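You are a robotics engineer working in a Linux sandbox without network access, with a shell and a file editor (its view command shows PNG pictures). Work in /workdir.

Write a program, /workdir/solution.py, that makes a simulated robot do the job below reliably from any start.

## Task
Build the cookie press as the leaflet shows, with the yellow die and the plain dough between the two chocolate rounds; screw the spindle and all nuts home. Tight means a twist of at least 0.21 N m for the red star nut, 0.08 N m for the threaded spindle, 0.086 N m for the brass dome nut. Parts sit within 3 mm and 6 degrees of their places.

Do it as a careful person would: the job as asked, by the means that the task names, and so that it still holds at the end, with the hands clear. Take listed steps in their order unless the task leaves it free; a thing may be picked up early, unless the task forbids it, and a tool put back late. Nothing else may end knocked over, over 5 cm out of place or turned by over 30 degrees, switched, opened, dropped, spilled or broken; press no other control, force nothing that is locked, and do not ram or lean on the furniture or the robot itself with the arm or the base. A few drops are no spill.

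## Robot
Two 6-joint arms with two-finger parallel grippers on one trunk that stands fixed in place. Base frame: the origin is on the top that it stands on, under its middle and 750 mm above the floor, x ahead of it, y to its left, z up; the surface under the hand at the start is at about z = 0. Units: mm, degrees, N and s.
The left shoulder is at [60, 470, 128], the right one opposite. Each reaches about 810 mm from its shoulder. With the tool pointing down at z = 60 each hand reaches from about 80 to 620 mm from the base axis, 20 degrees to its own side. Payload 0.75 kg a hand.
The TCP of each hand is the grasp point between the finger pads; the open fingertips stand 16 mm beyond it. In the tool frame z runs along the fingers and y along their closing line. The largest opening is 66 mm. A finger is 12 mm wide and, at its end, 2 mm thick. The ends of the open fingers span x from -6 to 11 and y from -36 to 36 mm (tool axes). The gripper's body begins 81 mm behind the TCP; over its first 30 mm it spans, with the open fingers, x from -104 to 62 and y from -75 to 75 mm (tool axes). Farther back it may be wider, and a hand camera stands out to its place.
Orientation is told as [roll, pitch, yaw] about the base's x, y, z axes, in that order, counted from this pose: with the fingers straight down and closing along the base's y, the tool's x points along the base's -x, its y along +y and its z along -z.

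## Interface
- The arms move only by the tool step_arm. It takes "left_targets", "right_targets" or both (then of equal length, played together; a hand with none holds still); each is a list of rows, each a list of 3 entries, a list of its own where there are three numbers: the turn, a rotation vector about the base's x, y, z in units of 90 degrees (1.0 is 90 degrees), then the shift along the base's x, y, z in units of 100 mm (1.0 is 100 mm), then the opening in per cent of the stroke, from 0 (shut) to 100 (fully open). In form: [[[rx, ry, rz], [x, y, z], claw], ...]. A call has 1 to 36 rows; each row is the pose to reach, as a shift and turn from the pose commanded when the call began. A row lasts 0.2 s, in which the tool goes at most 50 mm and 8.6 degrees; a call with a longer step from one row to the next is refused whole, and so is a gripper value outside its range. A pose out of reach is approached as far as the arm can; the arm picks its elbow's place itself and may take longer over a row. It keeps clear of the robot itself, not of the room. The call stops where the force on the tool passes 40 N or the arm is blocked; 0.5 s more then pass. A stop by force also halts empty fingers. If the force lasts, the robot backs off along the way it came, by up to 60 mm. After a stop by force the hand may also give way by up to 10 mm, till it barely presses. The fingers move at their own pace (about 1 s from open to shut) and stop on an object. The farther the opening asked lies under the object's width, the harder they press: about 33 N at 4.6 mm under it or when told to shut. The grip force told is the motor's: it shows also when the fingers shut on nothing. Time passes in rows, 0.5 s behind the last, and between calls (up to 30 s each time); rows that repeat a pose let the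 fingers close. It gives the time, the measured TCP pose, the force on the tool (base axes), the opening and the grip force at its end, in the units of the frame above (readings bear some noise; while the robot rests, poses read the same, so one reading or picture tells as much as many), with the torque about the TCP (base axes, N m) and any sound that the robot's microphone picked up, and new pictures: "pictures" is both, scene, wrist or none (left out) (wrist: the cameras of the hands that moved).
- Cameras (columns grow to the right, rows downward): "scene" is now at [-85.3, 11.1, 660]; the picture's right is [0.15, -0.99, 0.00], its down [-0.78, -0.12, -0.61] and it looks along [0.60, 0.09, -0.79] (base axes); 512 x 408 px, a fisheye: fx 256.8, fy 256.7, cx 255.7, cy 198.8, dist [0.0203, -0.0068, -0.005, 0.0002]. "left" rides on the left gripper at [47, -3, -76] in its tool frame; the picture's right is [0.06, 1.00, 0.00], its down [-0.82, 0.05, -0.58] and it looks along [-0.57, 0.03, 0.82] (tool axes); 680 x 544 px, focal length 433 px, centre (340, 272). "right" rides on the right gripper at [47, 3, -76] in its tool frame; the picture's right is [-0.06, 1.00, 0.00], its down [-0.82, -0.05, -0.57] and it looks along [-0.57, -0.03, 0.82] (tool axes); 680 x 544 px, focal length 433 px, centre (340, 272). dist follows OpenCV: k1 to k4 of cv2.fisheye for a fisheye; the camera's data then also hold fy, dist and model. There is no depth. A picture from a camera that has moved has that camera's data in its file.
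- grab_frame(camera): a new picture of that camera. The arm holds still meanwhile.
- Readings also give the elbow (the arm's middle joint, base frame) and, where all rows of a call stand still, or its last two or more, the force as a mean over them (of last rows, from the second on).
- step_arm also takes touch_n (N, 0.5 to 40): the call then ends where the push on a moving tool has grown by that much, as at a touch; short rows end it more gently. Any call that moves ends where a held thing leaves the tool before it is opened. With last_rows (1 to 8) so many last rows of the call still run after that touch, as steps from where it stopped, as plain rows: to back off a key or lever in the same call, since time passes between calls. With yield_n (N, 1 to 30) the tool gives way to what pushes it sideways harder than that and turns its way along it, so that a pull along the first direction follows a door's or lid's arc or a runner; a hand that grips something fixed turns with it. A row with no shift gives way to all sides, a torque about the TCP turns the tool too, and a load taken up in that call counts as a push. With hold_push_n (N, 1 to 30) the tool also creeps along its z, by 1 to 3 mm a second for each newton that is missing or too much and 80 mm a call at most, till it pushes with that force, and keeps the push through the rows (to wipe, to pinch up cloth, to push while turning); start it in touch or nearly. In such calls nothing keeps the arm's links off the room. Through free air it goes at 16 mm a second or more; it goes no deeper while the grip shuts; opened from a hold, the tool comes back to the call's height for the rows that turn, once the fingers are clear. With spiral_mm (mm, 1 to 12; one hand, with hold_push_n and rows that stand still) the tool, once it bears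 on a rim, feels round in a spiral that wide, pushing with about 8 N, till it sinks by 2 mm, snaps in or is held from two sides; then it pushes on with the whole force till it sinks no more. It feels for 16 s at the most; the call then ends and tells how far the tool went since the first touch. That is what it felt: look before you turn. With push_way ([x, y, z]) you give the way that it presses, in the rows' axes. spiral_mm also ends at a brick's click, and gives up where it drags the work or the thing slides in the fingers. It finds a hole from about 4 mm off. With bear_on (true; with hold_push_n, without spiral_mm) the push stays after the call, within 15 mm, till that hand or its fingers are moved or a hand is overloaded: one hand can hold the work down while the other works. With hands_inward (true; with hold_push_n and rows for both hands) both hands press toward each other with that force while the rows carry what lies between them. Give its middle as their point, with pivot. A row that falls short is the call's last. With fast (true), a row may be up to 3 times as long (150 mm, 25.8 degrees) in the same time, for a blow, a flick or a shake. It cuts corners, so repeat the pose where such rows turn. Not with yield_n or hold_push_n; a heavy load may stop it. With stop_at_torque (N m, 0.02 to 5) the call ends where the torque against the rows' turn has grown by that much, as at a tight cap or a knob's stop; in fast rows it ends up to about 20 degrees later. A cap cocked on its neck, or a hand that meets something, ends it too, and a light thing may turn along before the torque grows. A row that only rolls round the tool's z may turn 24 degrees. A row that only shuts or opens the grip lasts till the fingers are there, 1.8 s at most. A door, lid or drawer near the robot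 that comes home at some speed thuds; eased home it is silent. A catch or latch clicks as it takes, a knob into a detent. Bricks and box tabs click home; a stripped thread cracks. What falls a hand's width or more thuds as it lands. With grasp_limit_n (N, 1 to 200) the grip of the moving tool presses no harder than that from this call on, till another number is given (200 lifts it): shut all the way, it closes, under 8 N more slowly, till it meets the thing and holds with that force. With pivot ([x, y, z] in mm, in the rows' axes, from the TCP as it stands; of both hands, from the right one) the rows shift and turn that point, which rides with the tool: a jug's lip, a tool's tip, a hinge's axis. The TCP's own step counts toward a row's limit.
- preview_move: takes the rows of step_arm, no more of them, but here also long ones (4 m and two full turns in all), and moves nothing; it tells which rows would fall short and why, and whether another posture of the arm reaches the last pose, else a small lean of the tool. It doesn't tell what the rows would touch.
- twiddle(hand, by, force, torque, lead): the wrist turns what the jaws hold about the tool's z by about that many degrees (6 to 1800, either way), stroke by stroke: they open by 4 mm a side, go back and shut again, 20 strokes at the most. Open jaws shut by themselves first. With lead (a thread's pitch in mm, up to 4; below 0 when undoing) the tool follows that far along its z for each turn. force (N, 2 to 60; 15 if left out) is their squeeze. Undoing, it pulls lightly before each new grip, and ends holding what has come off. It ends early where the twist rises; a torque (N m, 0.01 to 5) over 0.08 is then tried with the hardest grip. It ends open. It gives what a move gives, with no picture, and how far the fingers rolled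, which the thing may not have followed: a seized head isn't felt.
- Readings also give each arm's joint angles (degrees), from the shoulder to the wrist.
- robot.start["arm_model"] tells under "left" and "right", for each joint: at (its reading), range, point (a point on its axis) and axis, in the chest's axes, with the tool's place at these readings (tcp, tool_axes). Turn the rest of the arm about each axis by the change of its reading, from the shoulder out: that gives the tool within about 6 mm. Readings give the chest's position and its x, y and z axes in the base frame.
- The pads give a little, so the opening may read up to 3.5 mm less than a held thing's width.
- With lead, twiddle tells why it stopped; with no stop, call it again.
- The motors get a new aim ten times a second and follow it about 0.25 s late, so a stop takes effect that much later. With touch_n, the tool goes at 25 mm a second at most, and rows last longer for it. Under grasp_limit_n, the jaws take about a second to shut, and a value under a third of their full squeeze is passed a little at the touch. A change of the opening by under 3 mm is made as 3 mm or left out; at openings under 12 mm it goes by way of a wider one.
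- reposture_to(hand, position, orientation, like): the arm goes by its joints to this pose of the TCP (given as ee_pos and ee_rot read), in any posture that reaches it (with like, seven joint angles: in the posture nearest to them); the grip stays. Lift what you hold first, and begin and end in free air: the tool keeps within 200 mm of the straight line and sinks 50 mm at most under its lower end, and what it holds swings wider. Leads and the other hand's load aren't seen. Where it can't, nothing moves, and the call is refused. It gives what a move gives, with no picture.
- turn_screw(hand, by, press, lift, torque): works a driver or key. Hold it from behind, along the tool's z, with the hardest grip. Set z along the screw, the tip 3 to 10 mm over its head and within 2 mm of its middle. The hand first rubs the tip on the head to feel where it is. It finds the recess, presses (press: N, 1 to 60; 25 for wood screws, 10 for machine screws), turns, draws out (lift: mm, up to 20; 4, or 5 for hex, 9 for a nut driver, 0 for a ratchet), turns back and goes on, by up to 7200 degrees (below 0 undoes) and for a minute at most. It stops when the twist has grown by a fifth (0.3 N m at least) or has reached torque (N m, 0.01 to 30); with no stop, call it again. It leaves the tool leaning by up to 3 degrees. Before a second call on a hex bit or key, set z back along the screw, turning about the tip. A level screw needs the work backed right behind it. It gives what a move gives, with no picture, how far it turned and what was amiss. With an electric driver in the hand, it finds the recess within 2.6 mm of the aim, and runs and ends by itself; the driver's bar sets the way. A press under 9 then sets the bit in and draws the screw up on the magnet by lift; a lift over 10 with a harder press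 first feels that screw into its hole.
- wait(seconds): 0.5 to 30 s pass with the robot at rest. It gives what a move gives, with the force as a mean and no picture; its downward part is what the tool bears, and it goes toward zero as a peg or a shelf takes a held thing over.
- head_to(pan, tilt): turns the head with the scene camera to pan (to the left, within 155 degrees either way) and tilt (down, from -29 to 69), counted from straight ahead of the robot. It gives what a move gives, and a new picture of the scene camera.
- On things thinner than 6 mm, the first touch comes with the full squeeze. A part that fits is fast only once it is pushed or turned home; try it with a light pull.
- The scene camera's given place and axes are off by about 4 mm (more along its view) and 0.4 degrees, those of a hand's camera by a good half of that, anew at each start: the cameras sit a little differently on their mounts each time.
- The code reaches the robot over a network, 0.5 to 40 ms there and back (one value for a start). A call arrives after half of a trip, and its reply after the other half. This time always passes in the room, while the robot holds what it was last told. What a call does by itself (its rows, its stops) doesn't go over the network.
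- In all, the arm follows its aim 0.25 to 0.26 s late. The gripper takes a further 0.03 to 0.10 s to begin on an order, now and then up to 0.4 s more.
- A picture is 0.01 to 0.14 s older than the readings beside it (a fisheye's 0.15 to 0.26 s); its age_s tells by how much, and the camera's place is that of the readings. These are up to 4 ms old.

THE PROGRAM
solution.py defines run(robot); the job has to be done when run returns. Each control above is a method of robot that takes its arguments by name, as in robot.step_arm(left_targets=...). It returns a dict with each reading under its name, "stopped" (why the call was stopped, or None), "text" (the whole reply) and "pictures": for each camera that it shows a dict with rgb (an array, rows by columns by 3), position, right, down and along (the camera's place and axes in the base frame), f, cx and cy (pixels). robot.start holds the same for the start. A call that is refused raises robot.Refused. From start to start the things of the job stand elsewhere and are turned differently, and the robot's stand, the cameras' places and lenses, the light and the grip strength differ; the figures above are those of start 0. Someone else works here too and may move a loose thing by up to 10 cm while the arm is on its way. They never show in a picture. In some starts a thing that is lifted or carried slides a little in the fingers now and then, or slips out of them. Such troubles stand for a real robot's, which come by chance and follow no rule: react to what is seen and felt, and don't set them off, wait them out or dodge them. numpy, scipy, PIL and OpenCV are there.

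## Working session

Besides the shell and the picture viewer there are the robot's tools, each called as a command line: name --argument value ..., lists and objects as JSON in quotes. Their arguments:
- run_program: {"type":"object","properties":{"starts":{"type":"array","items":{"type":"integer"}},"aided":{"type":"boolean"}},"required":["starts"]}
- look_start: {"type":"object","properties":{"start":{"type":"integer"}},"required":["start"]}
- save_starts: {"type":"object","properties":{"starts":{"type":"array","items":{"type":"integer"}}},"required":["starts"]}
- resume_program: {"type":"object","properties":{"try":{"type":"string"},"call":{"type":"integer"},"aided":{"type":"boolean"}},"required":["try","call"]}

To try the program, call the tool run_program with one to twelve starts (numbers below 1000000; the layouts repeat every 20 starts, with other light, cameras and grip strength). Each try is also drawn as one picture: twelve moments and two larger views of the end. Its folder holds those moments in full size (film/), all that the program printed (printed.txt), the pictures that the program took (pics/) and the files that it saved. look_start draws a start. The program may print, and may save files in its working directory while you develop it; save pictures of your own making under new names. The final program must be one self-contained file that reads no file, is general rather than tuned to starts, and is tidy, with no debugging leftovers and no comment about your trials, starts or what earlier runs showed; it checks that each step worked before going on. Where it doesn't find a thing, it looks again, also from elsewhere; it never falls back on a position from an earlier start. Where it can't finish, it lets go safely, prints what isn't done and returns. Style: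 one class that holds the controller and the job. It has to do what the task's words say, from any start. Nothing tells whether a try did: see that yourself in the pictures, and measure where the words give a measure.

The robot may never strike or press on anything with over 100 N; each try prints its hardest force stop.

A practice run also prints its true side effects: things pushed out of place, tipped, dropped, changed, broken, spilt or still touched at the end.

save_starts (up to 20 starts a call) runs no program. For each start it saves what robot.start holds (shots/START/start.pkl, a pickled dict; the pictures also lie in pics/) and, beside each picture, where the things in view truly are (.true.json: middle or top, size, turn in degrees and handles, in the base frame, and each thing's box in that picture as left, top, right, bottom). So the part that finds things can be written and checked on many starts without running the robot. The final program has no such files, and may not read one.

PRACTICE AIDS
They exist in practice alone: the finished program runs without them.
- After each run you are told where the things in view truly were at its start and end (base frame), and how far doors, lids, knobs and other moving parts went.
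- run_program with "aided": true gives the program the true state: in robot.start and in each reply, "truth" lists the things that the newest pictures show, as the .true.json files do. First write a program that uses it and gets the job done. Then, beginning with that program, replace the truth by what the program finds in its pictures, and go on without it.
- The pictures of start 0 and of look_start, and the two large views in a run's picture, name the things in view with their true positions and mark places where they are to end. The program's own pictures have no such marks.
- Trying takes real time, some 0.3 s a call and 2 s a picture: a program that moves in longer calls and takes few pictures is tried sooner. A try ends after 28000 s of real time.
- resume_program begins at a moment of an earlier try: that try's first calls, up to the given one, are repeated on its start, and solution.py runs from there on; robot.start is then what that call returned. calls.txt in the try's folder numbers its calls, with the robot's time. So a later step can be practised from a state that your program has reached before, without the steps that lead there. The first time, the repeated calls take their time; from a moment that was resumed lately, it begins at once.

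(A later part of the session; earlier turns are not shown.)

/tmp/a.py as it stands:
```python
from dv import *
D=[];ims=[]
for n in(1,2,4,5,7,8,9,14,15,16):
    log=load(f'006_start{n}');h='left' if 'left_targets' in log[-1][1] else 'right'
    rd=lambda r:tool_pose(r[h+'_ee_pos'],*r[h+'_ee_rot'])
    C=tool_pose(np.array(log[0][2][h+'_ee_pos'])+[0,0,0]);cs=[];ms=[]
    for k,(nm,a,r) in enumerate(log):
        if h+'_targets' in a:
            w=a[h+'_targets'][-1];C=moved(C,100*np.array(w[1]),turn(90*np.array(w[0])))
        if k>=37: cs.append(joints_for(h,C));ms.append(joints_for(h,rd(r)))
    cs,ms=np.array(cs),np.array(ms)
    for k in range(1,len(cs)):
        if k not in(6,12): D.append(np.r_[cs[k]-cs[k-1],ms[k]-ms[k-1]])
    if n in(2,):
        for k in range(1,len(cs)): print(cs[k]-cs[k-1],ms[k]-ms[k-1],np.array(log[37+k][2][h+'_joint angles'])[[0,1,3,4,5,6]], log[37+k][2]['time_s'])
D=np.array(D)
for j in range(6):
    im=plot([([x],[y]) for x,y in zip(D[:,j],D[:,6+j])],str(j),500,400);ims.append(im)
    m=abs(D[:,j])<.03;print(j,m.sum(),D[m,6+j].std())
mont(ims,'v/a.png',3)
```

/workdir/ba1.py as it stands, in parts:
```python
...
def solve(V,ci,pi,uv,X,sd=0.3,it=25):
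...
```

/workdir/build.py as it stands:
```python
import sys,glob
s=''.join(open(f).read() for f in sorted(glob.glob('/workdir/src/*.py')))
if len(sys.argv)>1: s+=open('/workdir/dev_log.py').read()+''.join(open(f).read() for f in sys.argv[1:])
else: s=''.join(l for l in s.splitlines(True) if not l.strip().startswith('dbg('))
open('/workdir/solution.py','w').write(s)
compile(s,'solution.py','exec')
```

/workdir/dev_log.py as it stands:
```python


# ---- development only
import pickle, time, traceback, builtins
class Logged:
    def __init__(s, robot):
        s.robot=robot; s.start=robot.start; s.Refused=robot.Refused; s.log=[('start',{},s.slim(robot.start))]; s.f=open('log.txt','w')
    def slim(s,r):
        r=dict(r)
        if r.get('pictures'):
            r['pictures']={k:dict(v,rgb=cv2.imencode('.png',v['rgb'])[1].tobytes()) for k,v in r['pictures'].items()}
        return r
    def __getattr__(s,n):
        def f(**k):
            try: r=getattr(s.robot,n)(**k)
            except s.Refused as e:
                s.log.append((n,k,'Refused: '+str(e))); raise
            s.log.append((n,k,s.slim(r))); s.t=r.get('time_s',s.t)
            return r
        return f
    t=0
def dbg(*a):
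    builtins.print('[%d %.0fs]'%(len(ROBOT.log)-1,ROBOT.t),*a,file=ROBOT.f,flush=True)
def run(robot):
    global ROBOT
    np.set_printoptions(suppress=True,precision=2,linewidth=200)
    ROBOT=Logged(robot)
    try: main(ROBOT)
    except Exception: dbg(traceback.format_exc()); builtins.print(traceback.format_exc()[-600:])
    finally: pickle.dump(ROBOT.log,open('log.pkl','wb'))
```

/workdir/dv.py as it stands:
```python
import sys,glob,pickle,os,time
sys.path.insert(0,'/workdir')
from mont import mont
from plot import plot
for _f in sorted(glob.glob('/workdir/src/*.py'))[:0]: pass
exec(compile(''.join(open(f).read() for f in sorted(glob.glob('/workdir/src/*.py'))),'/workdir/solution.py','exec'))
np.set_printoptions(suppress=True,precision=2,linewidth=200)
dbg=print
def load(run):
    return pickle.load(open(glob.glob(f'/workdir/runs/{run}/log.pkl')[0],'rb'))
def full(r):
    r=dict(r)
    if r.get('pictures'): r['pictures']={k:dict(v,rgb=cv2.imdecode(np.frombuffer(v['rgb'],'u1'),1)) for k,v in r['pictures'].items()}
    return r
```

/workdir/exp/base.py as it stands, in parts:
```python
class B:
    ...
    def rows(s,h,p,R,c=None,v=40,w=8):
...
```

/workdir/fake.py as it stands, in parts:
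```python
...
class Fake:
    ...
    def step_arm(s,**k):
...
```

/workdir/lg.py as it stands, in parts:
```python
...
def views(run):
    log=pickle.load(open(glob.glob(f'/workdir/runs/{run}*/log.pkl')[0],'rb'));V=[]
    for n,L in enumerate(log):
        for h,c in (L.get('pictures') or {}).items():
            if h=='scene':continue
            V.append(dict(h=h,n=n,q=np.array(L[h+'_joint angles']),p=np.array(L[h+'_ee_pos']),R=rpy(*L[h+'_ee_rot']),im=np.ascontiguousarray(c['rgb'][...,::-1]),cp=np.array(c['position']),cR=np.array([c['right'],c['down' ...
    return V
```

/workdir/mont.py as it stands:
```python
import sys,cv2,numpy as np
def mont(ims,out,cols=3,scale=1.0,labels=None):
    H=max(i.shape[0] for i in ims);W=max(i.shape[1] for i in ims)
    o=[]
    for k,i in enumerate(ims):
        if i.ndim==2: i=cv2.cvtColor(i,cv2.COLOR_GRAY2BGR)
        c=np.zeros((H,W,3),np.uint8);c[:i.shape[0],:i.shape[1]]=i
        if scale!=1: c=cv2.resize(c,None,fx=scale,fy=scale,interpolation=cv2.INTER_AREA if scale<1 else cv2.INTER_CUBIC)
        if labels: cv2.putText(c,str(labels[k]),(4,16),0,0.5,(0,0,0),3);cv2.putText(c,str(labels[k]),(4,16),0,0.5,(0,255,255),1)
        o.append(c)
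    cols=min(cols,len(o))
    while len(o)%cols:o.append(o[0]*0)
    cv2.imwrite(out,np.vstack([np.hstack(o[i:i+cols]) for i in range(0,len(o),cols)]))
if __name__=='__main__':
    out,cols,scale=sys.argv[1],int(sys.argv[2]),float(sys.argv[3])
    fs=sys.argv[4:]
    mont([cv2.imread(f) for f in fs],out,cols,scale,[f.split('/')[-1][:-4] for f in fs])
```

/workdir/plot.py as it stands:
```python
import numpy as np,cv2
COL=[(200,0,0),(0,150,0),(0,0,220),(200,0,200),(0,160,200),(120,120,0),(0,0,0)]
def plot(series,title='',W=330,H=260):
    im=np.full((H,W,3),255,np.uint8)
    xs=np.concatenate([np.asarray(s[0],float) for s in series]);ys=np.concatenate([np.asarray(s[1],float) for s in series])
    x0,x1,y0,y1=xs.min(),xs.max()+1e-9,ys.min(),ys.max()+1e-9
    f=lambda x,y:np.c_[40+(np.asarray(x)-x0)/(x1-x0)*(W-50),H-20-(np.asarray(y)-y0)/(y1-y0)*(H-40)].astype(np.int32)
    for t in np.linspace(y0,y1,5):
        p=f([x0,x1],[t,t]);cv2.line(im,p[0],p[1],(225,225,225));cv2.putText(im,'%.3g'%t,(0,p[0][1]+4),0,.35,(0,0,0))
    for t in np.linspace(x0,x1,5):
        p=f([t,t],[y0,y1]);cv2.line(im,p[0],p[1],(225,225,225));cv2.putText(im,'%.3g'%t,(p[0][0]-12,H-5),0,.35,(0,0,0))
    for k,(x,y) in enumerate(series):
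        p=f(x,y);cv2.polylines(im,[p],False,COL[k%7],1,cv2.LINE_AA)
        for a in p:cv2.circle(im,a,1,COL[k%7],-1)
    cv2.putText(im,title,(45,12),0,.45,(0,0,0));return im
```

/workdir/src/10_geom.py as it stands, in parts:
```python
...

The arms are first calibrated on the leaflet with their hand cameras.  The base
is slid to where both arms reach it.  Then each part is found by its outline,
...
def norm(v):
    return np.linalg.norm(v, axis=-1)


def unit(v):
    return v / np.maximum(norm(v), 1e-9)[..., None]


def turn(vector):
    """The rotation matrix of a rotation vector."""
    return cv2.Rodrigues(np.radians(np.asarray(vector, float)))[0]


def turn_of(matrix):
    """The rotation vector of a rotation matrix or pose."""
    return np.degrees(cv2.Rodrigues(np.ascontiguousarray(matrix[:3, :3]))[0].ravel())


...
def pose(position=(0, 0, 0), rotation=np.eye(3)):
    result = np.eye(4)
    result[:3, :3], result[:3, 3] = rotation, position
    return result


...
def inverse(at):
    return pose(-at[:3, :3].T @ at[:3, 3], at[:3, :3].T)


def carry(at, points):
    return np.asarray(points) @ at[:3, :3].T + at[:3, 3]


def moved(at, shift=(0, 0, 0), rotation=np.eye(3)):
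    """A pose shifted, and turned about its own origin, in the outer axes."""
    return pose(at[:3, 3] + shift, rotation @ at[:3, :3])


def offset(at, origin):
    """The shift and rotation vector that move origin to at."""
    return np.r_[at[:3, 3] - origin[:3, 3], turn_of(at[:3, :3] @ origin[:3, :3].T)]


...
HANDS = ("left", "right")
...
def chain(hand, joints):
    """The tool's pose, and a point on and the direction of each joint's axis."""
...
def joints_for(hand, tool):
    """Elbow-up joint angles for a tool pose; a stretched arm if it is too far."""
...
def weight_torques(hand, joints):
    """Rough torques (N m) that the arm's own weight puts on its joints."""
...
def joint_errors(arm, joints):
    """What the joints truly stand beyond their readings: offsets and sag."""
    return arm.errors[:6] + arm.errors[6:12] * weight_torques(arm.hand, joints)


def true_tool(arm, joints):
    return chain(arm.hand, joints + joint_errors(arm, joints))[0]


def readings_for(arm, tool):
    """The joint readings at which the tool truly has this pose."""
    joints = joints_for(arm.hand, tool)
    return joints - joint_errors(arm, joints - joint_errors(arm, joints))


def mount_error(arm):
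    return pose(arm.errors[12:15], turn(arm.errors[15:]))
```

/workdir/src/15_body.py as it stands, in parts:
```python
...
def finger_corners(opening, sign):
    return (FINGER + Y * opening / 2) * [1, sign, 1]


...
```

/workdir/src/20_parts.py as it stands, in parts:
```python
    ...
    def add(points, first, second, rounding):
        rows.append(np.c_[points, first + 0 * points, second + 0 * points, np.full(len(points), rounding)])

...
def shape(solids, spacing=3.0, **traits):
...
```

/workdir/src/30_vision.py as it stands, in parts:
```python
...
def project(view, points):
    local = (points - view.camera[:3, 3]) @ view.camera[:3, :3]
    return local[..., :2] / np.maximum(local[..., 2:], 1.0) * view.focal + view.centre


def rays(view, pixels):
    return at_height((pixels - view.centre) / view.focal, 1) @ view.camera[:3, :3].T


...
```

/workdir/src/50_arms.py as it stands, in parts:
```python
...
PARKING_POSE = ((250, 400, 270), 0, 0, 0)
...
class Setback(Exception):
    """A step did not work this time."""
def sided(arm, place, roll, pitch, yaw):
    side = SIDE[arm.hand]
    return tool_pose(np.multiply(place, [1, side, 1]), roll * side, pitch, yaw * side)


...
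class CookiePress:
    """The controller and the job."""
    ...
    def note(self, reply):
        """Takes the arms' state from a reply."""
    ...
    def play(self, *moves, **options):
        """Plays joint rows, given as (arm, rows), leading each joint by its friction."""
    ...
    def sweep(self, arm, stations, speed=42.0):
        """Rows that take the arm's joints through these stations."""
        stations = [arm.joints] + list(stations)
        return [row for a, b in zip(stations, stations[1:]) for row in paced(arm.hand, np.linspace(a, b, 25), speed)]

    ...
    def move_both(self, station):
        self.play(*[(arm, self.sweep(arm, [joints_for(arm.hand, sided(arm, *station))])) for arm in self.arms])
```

View /workdir/v/a.png

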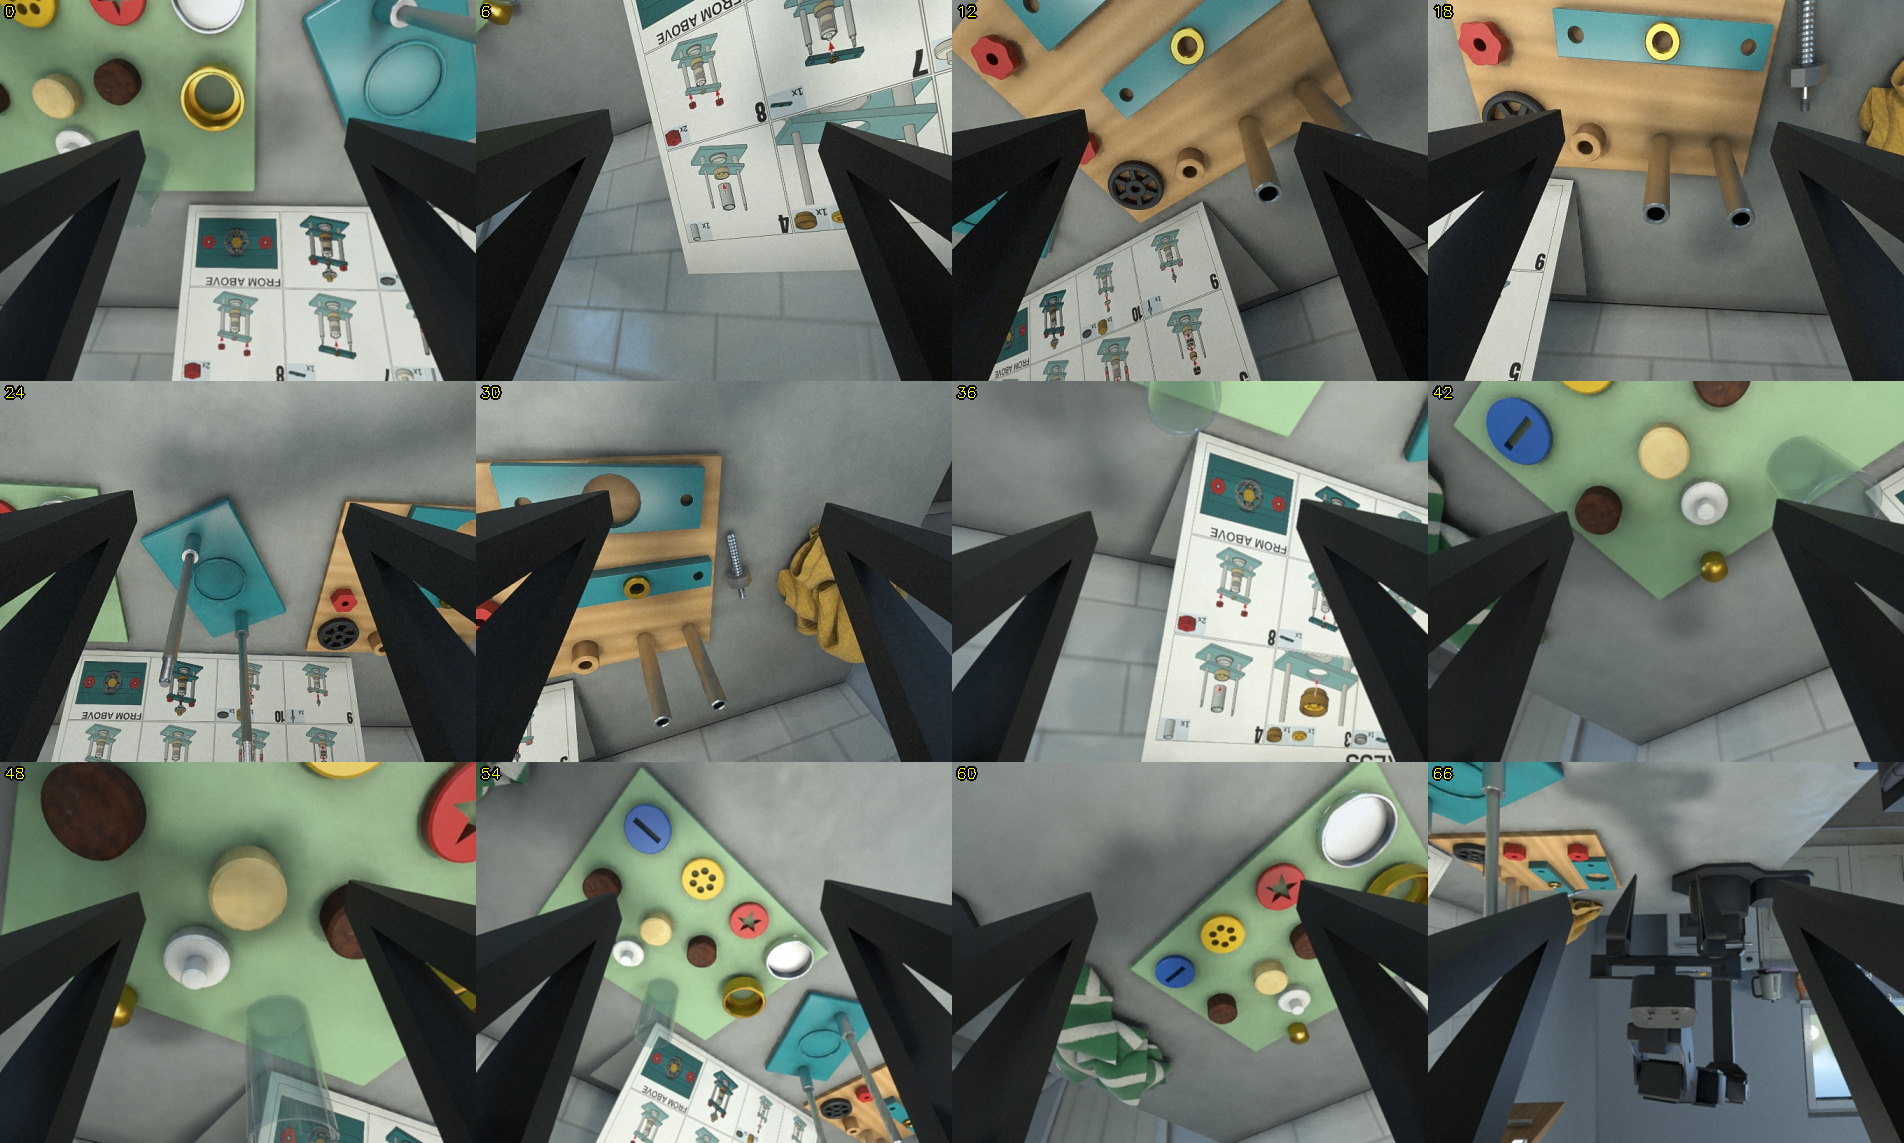

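```bash
cd /workdir && cat > py <<'E'
#!/bin/bash
PYTHONPATH=$PYTHONPATH:/workdir OPENBLAS_NUM_THREADS=1 exec python "$@"
E
chmod +x py; ./py /tmp/a.py
```

```text
[-0.   -0.   -0.   -0.25  0.3  -0.29] [ 0.01 -0.04  0.38 -0.23 -0.17 -0.09] [81.2  0.7 97.4 -6.3 74.2 37.6] 62.8
[-0.    0.    0.    0.12 -0.4  -0.14] [ 0.08  0.11 -0.05 -0.03  0.09  0.09] [81.2  0.7 97.5 -6.4 74.2 37.6] 63.5
[-0.    0.    0.   -0.18 -0.2  -0.13] [-0.06  0.05  0.06 -0.07 -0.32 -0.42] [81.3  0.8 97.5 -6.5 73.9 37.3] 64.2
[ 0.   -0.   -0.    0.26  0.13  0.22] [ 0.03  0.03 -0.01  0.08 -0.07  0.01] [81.3  0.8 97.5 -6.4 73.8 37.2] 65.0
[ 0.   -0.   -0.    0.01  0.15  0.26] [-0.01 -0.04 -0.01  0.03  0.4  -0.02] [81.3  0.8 97.5 -6.3 74.2 37.2] 65.7
[-1.1   1.36  0.42  0.34 -1.73 -0.7 ] [-0.35  1.22  0.3   0.14 -1.52 -0.23] [80.9  2.  97.8 -6.2 72.7 37.1] 66.6
[-0.4   0.    0.    0.09 -0.49 -0.13] [-0.42  0.    0.06  0.17 -0.81  0.03] [80.5  2.  97.7 -6.  71.9 37.1] 67.3
[-0.   -0.01 -0.96 -0.08  0.71 -0.23] [-0.07  0.1  -0.37  0.08  0.85 -0.12] [80.4  2.  97.5 -6.  72.7 36.9] 68.0
[-0.    0.    0.    0.2  -0.19 -0.22] [-0.13  0.03 -0.07  0.35 -0.08 -0.33] [80.3  2.1 97.4 -5.7 72.7 36.7] 68.7
[ 0.41 -0.    0.   -0.45  0.26  0.33] [ 0.02 -0.04  0.04 -0.2  -0.1  -0.02] [80.3  2.1 97.4 -5.8 72.6 36.6] 69.4
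[ 0.17 -0.    0.   -0.24  0.11  0.23] [ 0.01  0.05 -0.07 -0.02  0.16  0.01] [80.3  2.1 97.3 -5.8 72.7 36.6] 70.1
[ 1.13 -2.32 -0.14 -0.31  1.57  1.03] [ 1.06 -1.2  -0.24 -0.73  1.87  1.  ] [81.4  0.9 97.1 -6.6 74.6 37.7] 71.0
[-0.   -0.3   0.    0.57 -0.12 -0.33] [ 0.02 -0.41  0.03  0.46 -0.33 -0.05] [81.4  0.5 97.1 -6.1 74.3 37.6] 71.8
[ 0.   -0.   -0.    0.07  0.16 -0.01] [ 0.02  0.01 -0.05 -0.    0.04  0.01] [81.4  0.5 97.1 -6.1 74.3 37.6] 72.5
[ 0.   -0.   -0.    0.04  0.18 -0.01] [ 0.02 -0.19  0.02 -0.04 -0.05  0.01] [81.4  0.3 97.1 -6.1 74.3 37.6] 73.2
[ 0.   -0.   -0.    0.05  0.18  0.03] [-0.05 -0.04  0.    0.32  0.56 -0.23] [81.4  0.3 97.  -5.8 74.9 37.4] 73.9
[ 0.    0.    0.   -0.19 -0.41  0.17] [ 0.04  0.   -0.05 -0.11 -0.38  0.16] [81.4  0.3 97.  -5.9 74.5 37.5] 74.6
[-0.    0.85  1.21 -0.17 -0.55  0.13] [ 0.04 -0.06  0.64 -0.35 -0.46  0.29] [81.5  0.3 97.6 -6.3 74.1 37.8] 75.3
[-0.    0.4   0.32  0.1  -0.49 -0.15] [ 0.02  0.33  0.39  0.03 -0.5  -0.02] [81.5  0.5 98.1 -6.2 73.4 37.8] 76.0
[ 0.    0.13  0.31  0.01 -0.37  0.27] [-0.01  0.13  0.15  0.08 -0.34 -0.  ] [81.5  0.7 98.3 -6.2 73.1 37.8] 76.7
[-0.    0.    0.4  -0.15 -0.47  0.06] [ 0.02 -0.04  0.51 -0.07 -0.55 -0.01] [81.5  0.7 98.7 -6.2 72.7 37.8] 77.4
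[ 0.    0.16  0.25 -0.05 -0.29  0.13] [ 0.01  0.03  0.49 -0.02 -0.51  0.07] [81.5  0.7 99.2 -6.2 72.1 37.8] 78.2
[ 0.    0.18 -0.   -0.04 -0.31  0.12] [ 0.11  0.35  0.04 -0.28 -0.19  0.23] [81.6  1.1 99.2 -6.5 72.  38.1] 79.0
[ 0.    0.01  0.51  0.03 -0.18  0.18] [ 0.    0.07  0.22  0.12 -0.13 -0.  ] [81.6  1.1 99.5 -6.4 71.7 38.1] 79.7
[-0.37  0.    0.28  0.27 -0.37 -0.34] [ 0.05 -0.04  0.52 -0.04 -0.33  0.11] [ 81.6   1.1 100.   -6.4  71.4  38.1] 80.4
0 156 0.06505831303421719
1 167 0.07134384095275856
2 122 0.11287004397673318
3 17 0.14104538926867569
4 9 0.13036007398608815
5 12 0.12658384128658962
```

```bash
cd /workdir && cat > exp/tiny.py <<'E'
def main(robot):
    s=CookiePress(robot)
    s.play(*[(a,s.sweep(a,[a.joints+[0,-7,0,0,7,0]])) for a in s.arms])
    s.move_both(PARKING_POSE)
    a=s.left
    T=sided(a,(140,90,200),0,0,-45)
    s.play((a,s.sweep(a,[readings_for(a,sided(a,(140,300,250),0,-10,-45)),readings_for(a,T)])))
    r=robot.reposture_to(hand='left',position=[140,90,200],orientation=[0,0,-45]);dbg(r['text']);s.note(r)
    c=joints_for('left',T);out={}
    def go(cs,**k):
        nonlocal c
        o=chain('left',c)[0];rows=[]
        for q in cs:
            d=offset(chain('left',q)[0],o);rows.append([(d[3:]/90).tolist(),(d[:3]/100).tolist(),100])
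        c=cs[-1];s.note(robot.step_arm(left_targets=rows,**k));return np.r_[c,a.joints,offset(a.reading,T)]
    e=np.eye(6)
    for name,j,st,w in(('pitch',4,.06,0),('waist',0,.04,0),('roll',5,.08,0),('elbow',2,.08,0),('pitch w4',4,-.06,4),('waist w4',0,-.04,4),('pitch w1',4,.06,1),('pitch w12',4,-.06,12)):
        out[name]=[go([c+e[j]*st+e[5]*w]*(w>0)+[c+e[j]*st]) for k in range(28)]
    pickle.dump(out,open('out.pkl','wb'))
E
python build.py exp/tiny.py
```

```text
(no output)
```

run_program --starts '[0]' --aided true

```text
start 0: the program ran to its end; ended at 199 s after 228 calls; force stops 0; side effects: none; picture: runs/007_start0/film.png
truly, at the start (base frame, mm): cookie press base middle [383.0, 96.0, 101.0], turned -152.0 degrees; drip dish middle [311.0, -70.0, 18.0], turned -90.0 degrees; cradle plate middle [307.0, 380.0, 15.0], turned 87.0 degrees; brass die cup middle [389.0, -71.0, 25.0], turned -90.0 degrees; yellow flower die middle [310.0, -214.0, 15.0], turned -90.0 degrees; clear press barrel middle [466.0, -147.0, 50.0], turned -128.0 degrees; chocolate dough round middle [376.0, -156.0, 21.0], turned -68.0 degrees; plain dough round middle [388.0, -215.0, 21.0], turned -90.0 degrees; chocolate dough round middle [387.0, -287.0, 21.0], turned -90.0 degrees; white piston middle [441.0, -218.0, 23.0], turned 93.0 degrees; spacer tube middle [480.0, 450.0, 65.0], turned -90.0 degrees; spacer tube middle [480.0, 395.0, 65.0], turned -90.0 degrees; press bridge middle [393.0, 392.0, 20.0], turned -90.0 degrees; black hand grip middle [470.0, 267.0, 16.0], turned -90.0 degrees; red star nut middle [310.0, 263.0, 19.0], turned -90.0 degrees; red star nut middle [404.0, 257.0, 19.0], turned -146.0 degrees
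truly, at the end (base frame, mm): cookie press base middle [383.0, 96.0, 101.0], turned -152.0 degrees; drip dish middle [311.0, -70.0, 18.0], turned -90.0 degrees; cradle plate middle [307.0, 380.0, 15.0], turned 87.0 degrees; brass die cup middle [389.0, -71.0, 25.0], turned -90.0 degrees; yellow flower die middle [310.0, -214.0, 15.0], turned -90.0 degrees; clear press barrel middle [466.0, -147.0, 50.0], turned -128.0 degrees; chocolate dough round middle [376.0, -156.0, 21.0], turned -68.0 degrees; plain dough round middle [388.0, -215.0, 21.0], turned -90.0 degrees; chocolate dough round middle [387.0, -287.0, 21.0], turned -90.0 degrees; white piston middle [441.0, -218.0, 23.0], turned 93.0 degrees; spacer tube middle [480.0, 450.0, 65.0], turned -90.0 degrees; spacer tube middle [480.0, 395.0, 65.0], turned -90.0 degrees; press bridge middle [393.0, 392.0, 20.0], turned -90.0 degrees; black hand grip middle [470.0, 267.0, 16.0], turned -90.0 degrees; red star nut middle [310.0, 263.0, 19.0], turned -90.0 degrees; red star nut middle [404.0, 257.0, 19.0], turned -146.0 degrees
```

```bash
cd /workdir && head -12 runs/007_start0/log.txt; tail -4 runs/007_start0/log.txt; cat > /tmp/a.py <<'E'
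from dv import *
o=pickle.load(open('runs/007_start0/out.pkl','rb'));ims=[]
for n,d in o.items():
    d=np.array(d);j=np.ptp(d[:,:6],axis=0).argmax();x=np.arange(len(d))
    ims.append(plot([(x,d[:,6+k]-d[0,k]) for k in range(6)]+[(x,d[:,j]-d[0,j])],n,480,400))
mont(ims,'v/a.png',4)
E
./py /tmp/a.py
```

```text
[4 10s] time_s: 9.7
left_ee_pos: [138.8, 92.6, 193.6]
left_ee_rot: [0.6, 0.5, -45.0]
left_ft_force: [-1.3, 5.4, -1.5]
left_ft_torque: [-0.07, -0.04, 0.02]
left_gripper_width: 66.0
left_finger_force: 0.0
left_joint angles: [78.3, 5.8, 0.0, 89.4, -0.2, 85.6, 33.3]
left_elbow: [77.9, 383.1, 421.0]
right_ee_pos: [246.6, -405.1, 286.3]
right_ee_rot: [1.4, -0.6, -0.2]
right_ft_force: [3.0, 2.0, 2.8]
right_elbow: [-32.9, -499.9, 417.9]
chest position: [-0.1, -0.1, 127.9]
chest axes: [[1.0, 0.0, 0.0], [0.0, 1.0, 0.0], [0.0, 0.0, 1.0]]
head pan, tilt: [8.5, 52.3]
```

View /workdir/v/a.png

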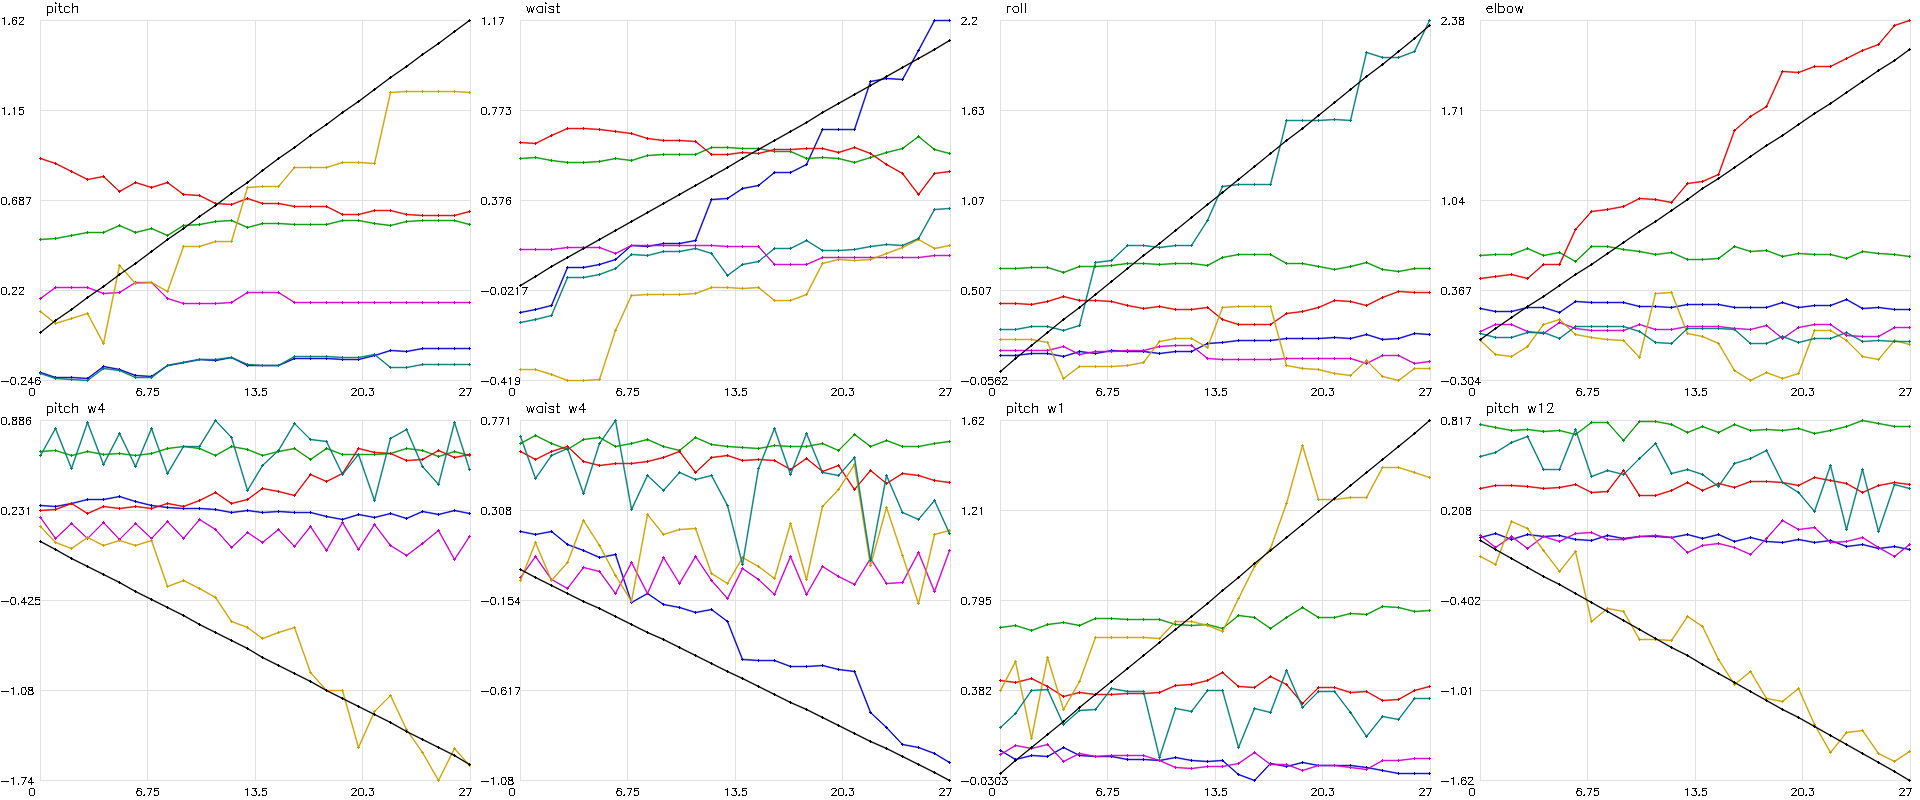

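```bash
cd /workdir
cat > src/40_calib.py <<'E'
# ------------------------------------------------------------- calibration

ERROR_SPREAD = np.r_[[1.5] * 6, 0.01, 0.1, 0.2, 0.6, 0.6, 0.6, [3] * 3, [0.3] * 3]


def matched_pairs(first, second):
    """Indices of the features of two views that show the same spot."""
    if min(len(first.spots), len(second.spots)) < 10:
        return np.zeros((0, 2), int)
    likeness = first.marks @ second.marks.T
    best = np.partition(likeness, -2, axis=1)[:, -2:]
    pairs = np.c_[np.arange(len(best)), likeness.argmax(1)][1 - best[:, 1] < 0.6 * (1 - best[:, 0])]
    pixels = first.spots[pairs[:, 0]], second.spots[pairs[:, 1]]
    along = first.camera[:3, 3] + unit(rays(first, pixels[0])) * np.geomspace(100, 800, 30)[:, None, None]
    likely = (unit(along - second.camera[:3, 3]) * unit(rays(second, pixels[1]))).sum(2).max(0) > np.cos(0.14)
    if likely.sum() < 12:
        return pairs[:0]
    flat = [(p[likely] - view.centre) / view.focal for p, view in zip(pixels, (first, second))]
    agree = cv2.findEssentialMat(*flat, np.eye(3), cv2.RANSAC, 0.999, 1 / first.focal)[1]
    return pairs[:0] if agree is None or agree.sum() < 12 else pairs[likely][agree.ravel() > 0]


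def feature_tracks(views):
    """View, spot number and pixel of each sighting of a spot that shows in three views."""
    sift = cv2.SIFT_create(1500, contrastThreshold=0.02)
    for view in views:
        keys, marks = sift.detectAndCompute(cv2.cvtColor(view.rgb, cv2.COLOR_RGB2GRAY), view.free)
        view.spots = np.reshape([key.pt for key in keys], (-1, 2)) - 0.25
        view.marks = unit(np.sqrt(marks)) if keys else None
    starts = np.cumsum([0] + [len(view.spots) for view in views])
    links = np.vstack([matched_pairs(views[a], views[b]) + starts[[a, b]]
                       for a, b in combinations(range(len(views)), 2)])
    graph = sparse.coo_matrix((np.ones(len(links)), tuple(links.T)), shape=(starts[-1],) * 2)
    spot = connected_components(graph, directed=False)[1]
    owner = np.repeat(np.arange(len(views)), np.diff(starts))
    _, twin, twins = np.unique(spot * len(views) + owner, return_inverse=True, return_counts=True)
    keep = twins[twin] == 1
    keep &= np.bincount(spot, keep)[spot] >= 3
    return owner[keep], np.unique(spot[keep], return_inverse=True)[1], np.vstack([v.spots for v in views])[keep]


def block_matrix(blocks, columns, width):
    """A sparse matrix of stacked blocks, each with its own columns."""
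    count, height, _ = blocks.shape
    rows, columns = np.broadcast_arrays(np.arange(count * height).reshape(count, height, 1), columns[:, None])
    return sparse.csr_matrix((blocks.ravel(), (rows.ravel(), columns.ravel())), shape=(count * height, width))


def calibrate(arms, views):
    """Bundle adjustment: sets the arms' errors, and gives the spots that fit well."""
    owner, spot, pixels = feature_tracks(views)
    if len(spot) < 300:
        raise Setback("too little to see for calibrating the arms")
    places = np.zeros((spot.max() + 1, 3))
    for index, view in enumerate(views):
        mine = owner == index
        places[spot[mine]] += view.camera[:3, 3] + 400 * unit(rays(view, pixels[mine]))
    places /= np.bincount(spot)[:, None]
    spread = np.r_[np.tile(ERROR_SPREAD, 2), np.full(6 * len(views), 0.06)]
    unknown = np.zeros(len(spread))
    triples = np.arange(places.size).reshape(-1, 3)
    for tolerance in np.maximum(100 * 0.7 ** np.arange(24), 0.5):
        miss, by_place = np.zeros((len(spot), 2)), np.zeros((len(spot), 2, 3))
        by_error, columns = np.zeros((len(spot), 2, 24)), np.zeros((len(spot), 24), int)
        for index, view in enumerate(views):
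            mine, arm = owner == index, view.arm
            slots = np.r_[18 * HANDS.index(arm.hand) + np.arange(18), 36 + 6 * index + np.arange(6)]
            tool, knots, axes = chain(arm.hand, view.joints + joint_errors(arm, view.joints) + unknown[slots[18:]])
            view.camera = tool @ moved(view.mount, arm.errors[12:15], turn(arm.errors[15:]))
            points = places[spot[mine]]
            local = carry(inverse(view.camera), points)
            depth = np.maximum(local[:, 2, None, None], 50)
            rate = np.dstack([np.eye(2) + 0 * depth, -local[:, :2, None] / depth]) * view.focal / depth
            rate = rate @ view.camera[:3, :3].T
            by_joint = -rate @ np.radians(np.cross(axes, points[:, None] - knots)).transpose(0, 2, 1)
            by_turn = -rate @ np.radians(np.cross(tool[:3, :3].T, points[:, None] - view.camera[:3, 3])).transpose(0, 2, 1)
            by_error[mine] = np.dstack([by_joint, by_joint * weight_torques(arm.hand, view.joints),
                                        -rate @ tool[:3, :3], by_turn, by_joint])
            miss[mine], by_place[mine], columns[mine] = pixels[mine] - project(view, points), rate, slots
        weight = 1 / np.hypot(tolerance, norm(miss))[:, None]
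        outer = block_matrix(by_error * weight[:, None], columns, len(unknown))
        inner = block_matrix(by_place * weight[:, None], triples[spot], places.size)
        firmness = np.tile(np.eye(3) * 1e-5, (len(places), 1, 1))
        np.add.at(firmness, spot, by_place.transpose(0, 2, 1) @ by_place * weight[:, None] ** 2)
        give = block_matrix(np.linalg.inv(firmness), triples, places.size)
        link, pull = outer.T @ inner, (miss * weight).ravel()
        matrix = (outer.T @ outer - link @ give @ link.T).toarray() + np.diag(spread ** -2)
        step = np.linalg.solve(matrix, outer.T @ pull - link @ (give @ (inner.T @ pull)) - unknown / spread ** 2)
        places += np.clip(give @ (inner.T @ pull - link.T @ step), -80, 80).reshape(-1, 3)
        unknown += step
        for arm, errors in zip(arms, unknown[:36].reshape(2, 18)):
            arm.errors = errors.copy()
    dbg("calibrated", len(places), np.median(norm(miss)), np.bincount(owner, norm(miss) < 1), '\n', arms[0].errors, '\n', arms[1].errors, '\n', np.sqrt(np.diag(np.linalg.inv(matrix)))[:36].reshape(2, 18))
    return places[np.bincount(spot, norm(miss) < 0.8) >= 3]


E
python - <<'E'
s=open('/workdir/src/10_geom.py').read()
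s=s[:s.index('def mount_error')]
open('/workdir/src/10_geom.py','w').write(s)
E
cat > src/60_look.py <<'E'
    # ---- looking

    def look(self, *arms):
        """A view from each of these hands, taken at rest."""
        self.play(*[(arm, [arm.joints]) for arm in arms], pictures="wrist")
        return [self.view_from(arm) for arm in arms]

    def view_from(self, arm):
        picture = self.reply["pictures"][arm.hand]
        camera = pose(picture["position"], turn(turn_of(np.transpose([picture[k] for k in ("right", "down", "along")]))))
        view = Record(arm=arm, joints=arm.joints, mount=inverse(arm.reading) @ camera, rgb=picture["rgb"],
                      focal=picture["f"], centre=np.array([picture["cx"], picture["cy"]]) - 0.5, width=arm.width)
        develop(view)
        return view

E
cat >> src/30_vision.py <<'E'

def develop(view):
    """Gives a view its true camera pose, its colours and the mask of what the fingers leave free."""
    arm = view.arm
    view.tool = true_tool(arm, view.joints)
    view.camera = view.tool @ moved(view.mount, arm.errors[12:15], turn(arm.errors[15:]))
    view.lab = cv2.cvtColor(view.rgb.astype(np.float32) / 255, cv2.COLOR_RGB2Lab)
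    free = np.ones(view.rgb.shape[:2], np.uint8)
    for sign in (1, -1):
        corners = project(view, carry(view.tool, finger_corners(view.width, sign)))
        cv2.fillConvexPoly(free, cv2.convexHull(corners.astype(np.int32)), 0)
    view.free = cv2.erode(free, np.ones((13, 13)), borderValue=0)


E
cat > /tmp/a.py <<'E'
from dv import *
def one(n):
    log=load(f'006_start{n}');s=CookiePress(Record(start=log[0][2]));V=[]
    for nm,a,r in log[1:]:
        if nm=='step_arm' and r.get('pictures'):
            s.note(full(r));V+=[s.view_from(a) for a in s.arms]
    t=time.time();P=calibrate(s.arms,V[:20]);print(n,time.time()-t,len(P))
    truth={}
    for nm,a,r in log:
        for t in r.get('truth') or []: truth[t['name'],tuple(t['centre'])]=t
    for v in V: v.lab=v.free=v.marks=None
    pickle.dump((V,P,list(truth.values())),open(f'/tmp/cal{n}.pkl','wb'))
from multiprocessing import Pool
Pool(2).map(one,(1,2,4,5,7,8,9,14,15,16))
E
./py -u /tmp/a.py
```

```text
calibrated 825 0.20490843409771653 [260. 212. 146. 168. 320.  37. 279.  99. 244.   6. 255.  53. 325.  43. 188. 234. 220.   7. 168.  24.] 
 [-0.59  0.22  0.05  0.76  1.5   1.04  0.   -0.01 -0.03 -0.08 -0.15  0.12  1.55  0.91 -2.91  0.04 -0.06  0.03] 
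 [-0.28 -0.17  0.64  0.54  2.81 -3.2   0.   -0.01 -0.17  0.24  0.02  0.05 -4.09 -1.72  6.26 -0.02  0.   -0.11] 
 [[0.07 0.08 0.4  0.04 0.07 0.3  0.01 0.01 0.11 0.12 0.18 0.55 0.37 0.43 0.54 0.05 0.05 0.29]
 [0.06 0.14 0.44 0.04 0.08 0.3  0.01 0.01 0.12 0.13 0.23 0.57 0.52 0.58 0.62 0.06 0.06 0.29]]
4 4.935981750488281 700
calibrated 955 0.2526411223838019 [286. 347. 221. 323. 221. 194. 185. 206. 174. 115. 200. 224. 207. 162. 198. 278. 119. 122.  97. 135.] 
 [ 0.03 -0.11 -0.26 -0.93 -0.29 -2.5   0.    0.01 -0.01  0.34  0.26  0.02  0.94 -1.98 -0.8  -0.09 -0.12 -0.09] 
 [-0.71  0.06  0.25  1.22  0.44 -2.7   0.   -0.01 -0.05 -0.35 -0.2   0.12  0.06 -0.33 -3.21  0.11 -0.06 -0.11] 
 [[0.06 0.09 0.41 0.04 0.07 0.3  0.01 0.01 0.11 0.12 0.19 0.55 0.41 0.49 0.59 0.06 0.05 0.29]
 [0.06 0.1  0.42 0.04 0.07 0.3  0.01 0.01 0.11 0.12 0.2  0.55 0.39 0.45 0.57 0.05 0.05 0.29]]
1 6.512724161148071 785
calibrated 747 0.2242588832807758 [262. 209. 172. 163. 265.  32. 229.  91. 180.  17. 198.  35. 273.  95. 171. 190. 208.  10.  74.  15.] 
 [-0.79 -0.32 -1.07  2.94  2.16  0.95  0.    0.02  0.18  0.43  0.2  -0.13 -0.96 -0.22  3.37 -0.19 -0.16  0.04] 
 [-0.26 -0.13 -0.01  1.5   0.83  5.55  0.   -0.02 -0.02 -0.3  -0.37  0.04  1.77 -1.59 -1.31 -0.14 -0.08  0.24] 
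 [[0.07 0.08 0.41 0.04 0.07 0.3  0.01 0.01 0.11 0.12 0.18 0.55 0.36 0.41 0.54 0.05 0.05 0.29]
 [0.06 0.11 0.43 0.04 0.07 0.3  0.01 0.01 0.11 0.12 0.21 0.56 0.51 0.59 0.63 0.06 0.06 0.29]]
5 5.110637903213501 619
calibrated 1239 0.25413794938425205 [440. 397. 335. 355. 321. 243. 259. 279. 197. 131. 266. 258. 364. 261. 346. 415. 294. 180. 113. 161.] 
 [-0.53  0.05 -0.76  3.65  0.56 -1.35  0.    0.03  0.18  0.46  0.09 -0.15  0.24 -0.5   0.26  0.12 -0.06 -0.05] 
 [-0.    0.23 -0.14  2.01 -2.56 -2.02  0.   -0.01  0.04 -0.37 -0.35 -0.09 -1.81  2.13 -1.17  0.07  0.08 -0.1 ] 
 [[0.06 0.08 0.41 0.04 0.06 0.3  0.01 0.01 0.11 0.11 0.19 0.55 0.35 0.43 0.54 0.05 0.05 0.29]
 [0.06 0.08 0.41 0.04 0.07 0.3  0.01 0.01 0.11 0.11 0.19 0.55 0.37 0.43 0.54 0.05 0.05 0.29]]
2 7.118231773376465 1022
calibrated 613 0.22262124128913696 [213. 173. 138. 131. 212.  52. 194.  78. 146.  14. 136.  49. 209.  91. 136. 165. 133.  31.  85.  29.] 
 [-0.15  0.   -0.47  1.44  1.6  -0.62  0.    0.01  0.07  0.38  0.13 -0.05 -3.07  0.99  5.86 -0.05  0.   -0.03] 
 [ 0.46  0.42 -0.36  0.05 -0.19  0.17  0.   -0.   -0.02 -0.24 -0.15  0.05 -1.41  0.71 -0.02 -0.19 -0.06  0.  ] 
 [[0.06 0.09 0.41 0.04 0.07 0.3  0.01 0.01 0.11 0.12 0.19 0.55 0.37 0.43 0.55 0.05 0.05 0.29]
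 [0.06 0.11 0.42 0.04 0.07 0.3  0.01 0.01 0.11 0.12 0.22 0.56 0.45 0.51 0.61 0.06 0.06 0.29]]
7 4.1763269901275635 496
calibrated 1003 0.25678092529429586 [397. 225. 338. 213. 230. 177. 247. 145. 119.  93. 219. 194. 290. 217. 349. 219. 222. 134. 124.  98.] 
 [-0.69 -0.22 -0.41  2.14  0.51  0.82  0.    0.01  0.07  0.3   0.09 -0.09 -0.86 -0.79  2.38 -0.05 -0.06  0.04] 
 [-0.07 -0.23  0.17  0.37 -0.09 -2.36  0.   -0.    0.01 -0.24 -0.11  0.05  1.24 -0.63 -3.13  0.16 -0.02 -0.09] 
 [[0.06 0.1  0.42 0.04 0.07 0.3  0.01 0.01 0.11 0.12 0.2  0.55 0.38 0.47 0.58 0.05 0.05 0.29]
 [0.06 0.09 0.41 0.04 0.07 0.3  0.01 0.01 0.11 0.12 0.19 0.55 0.4  0.47 0.58 0.05 0.05 0.29]]
9 4.867950677871704 796
calibrated 1159 0.2645300584000252 [394. 376. 330. 359. 171. 295. 234. 276. 103. 165. 224. 258. 177. 356. 331. 338. 125. 277. 174. 100.] 
 [ 1.44 -0.24  0.6  -2.33  1.02  0.11  0.   -0.01 -0.05 -0.19 -0.32  0.15 -1.13 -0.39 -2.22  0.05 -0.12  0.01] 
 [ 1.47 -0.17 -0.03 -2.41 -1.69  1.81  0.    0.01  0.01  0.25 -0.08 -0.02  0.55  0.3   1.84 -0.09 -0.21  0.07] 
 [[0.06 0.08 0.41 0.04 0.07 0.3  0.01 0.01 0.11 0.11 0.19 0.55 0.37 0.44 0.54 0.05 0.05 0.29]
 [0.06 0.09 0.41 0.04 0.07 0.3  0.01 0.01 0.11 0.12 0.19 0.55 0.38 0.46 0.56 0.05 0.05 0.29]]
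8 5.8545427322387695 940
calibrated 1127 0.2577234257561404 [403. 323. 342. 275. 242. 161. 303. 191. 142. 101. 222. 151. 275. 243. 337. 313. 163. 133. 199. 103.] 
 [ 0.36  0.31 -0.04 -0.86  2.56  0.91  0.   -0.01 -0.03 -0.1  -0.13  0.19  1.84 -0.69  0.33 -0.15  0.02  0.04] 
 [ 0.2  -0.45  1.1   0.07  0.36 -0.83  0.    0.   -0.1   0.12  0.05  0.05 -2.65 -2.05  5.22  0.01  0.   -0.02] 
 [[0.06 0.09 0.41 0.04 0.07 0.3  0.01 0.01 0.11 0.11 0.19 0.55 0.34 0.43 0.5  0.05 0.05 0.29]
 [0.06 0.08 0.41 0.04 0.07 0.3  0.01 0.01 0.11 0.12 0.19 0.55 0.36 0.42 0.53 0.05 0.05 0.29]]
14 4.672062873840332 909
calibrated 843 0.23143492008223587 [145. 366.  99. 330. 238. 152. 157. 206. 180.  84. 180. 136. 213. 142. 106. 326.  84. 102. 148. 108.] 
 [ 1.78 -0.02  0.01 -4.11  1.82 -0.5   0.   -0.01 -0.12 -0.19 -0.58 -0.    0.62  0.46 -3.26  0.04  0.33 -0.03] 
 [-0.28 -0.1   0.03  1.75 -0.41 -2.43  0.   -0.01 -0.03 -0.2  -0.13 -0.01  1.72 -1.38 -3.09 -0.07 -0.05 -0.08] 
 [[0.06 0.09 0.42 0.04 0.07 0.3  0.01 0.01 0.11 0.12 0.19 0.55 0.4  0.45 0.58 0.05 0.05 0.29]
 [0.06 0.09 0.41 0.04 0.07 0.3  0.01 0.01 0.11 0.11 0.2  0.55 0.39 0.45 0.58 0.05 0.05 0.29]]
15 3.653801679611206 715
calibrated 930 0.23309381509866436 [223. 382. 166. 336. 296. 158. 190. 151. 214.  10. 208. 122. 288. 220. 169. 337. 156. 144. 142.  53.] 
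 [-0.25  0.33 -0.99  0.25 -1.21 -0.73  0.    0.01  0.02  0.32  0.17  0.05 -1.56  0.31  2.46  0.07  0.09 -0.03] 
 [ 1.26  0.33  0.14 -3.93 -1.94  1.18  0.   -0.01 -0.03 -0.15 -0.44 -0.07 -2.43 -0.51  0.62  0.16  0.07  0.05] 
 [[0.06 0.08 0.41 0.04 0.06 0.3  0.01 0.01 0.11 0.12 0.18 0.55 0.38 0.42 0.57 0.05 0.05 0.29]
 [0.06 0.1  0.42 0.04 0.07 0.3  0.01 0.01 0.11 0.12 0.21 0.55 0.42 0.48 0.61 0.06 0.05 0.29]]
16 3.626134157180786 768
```

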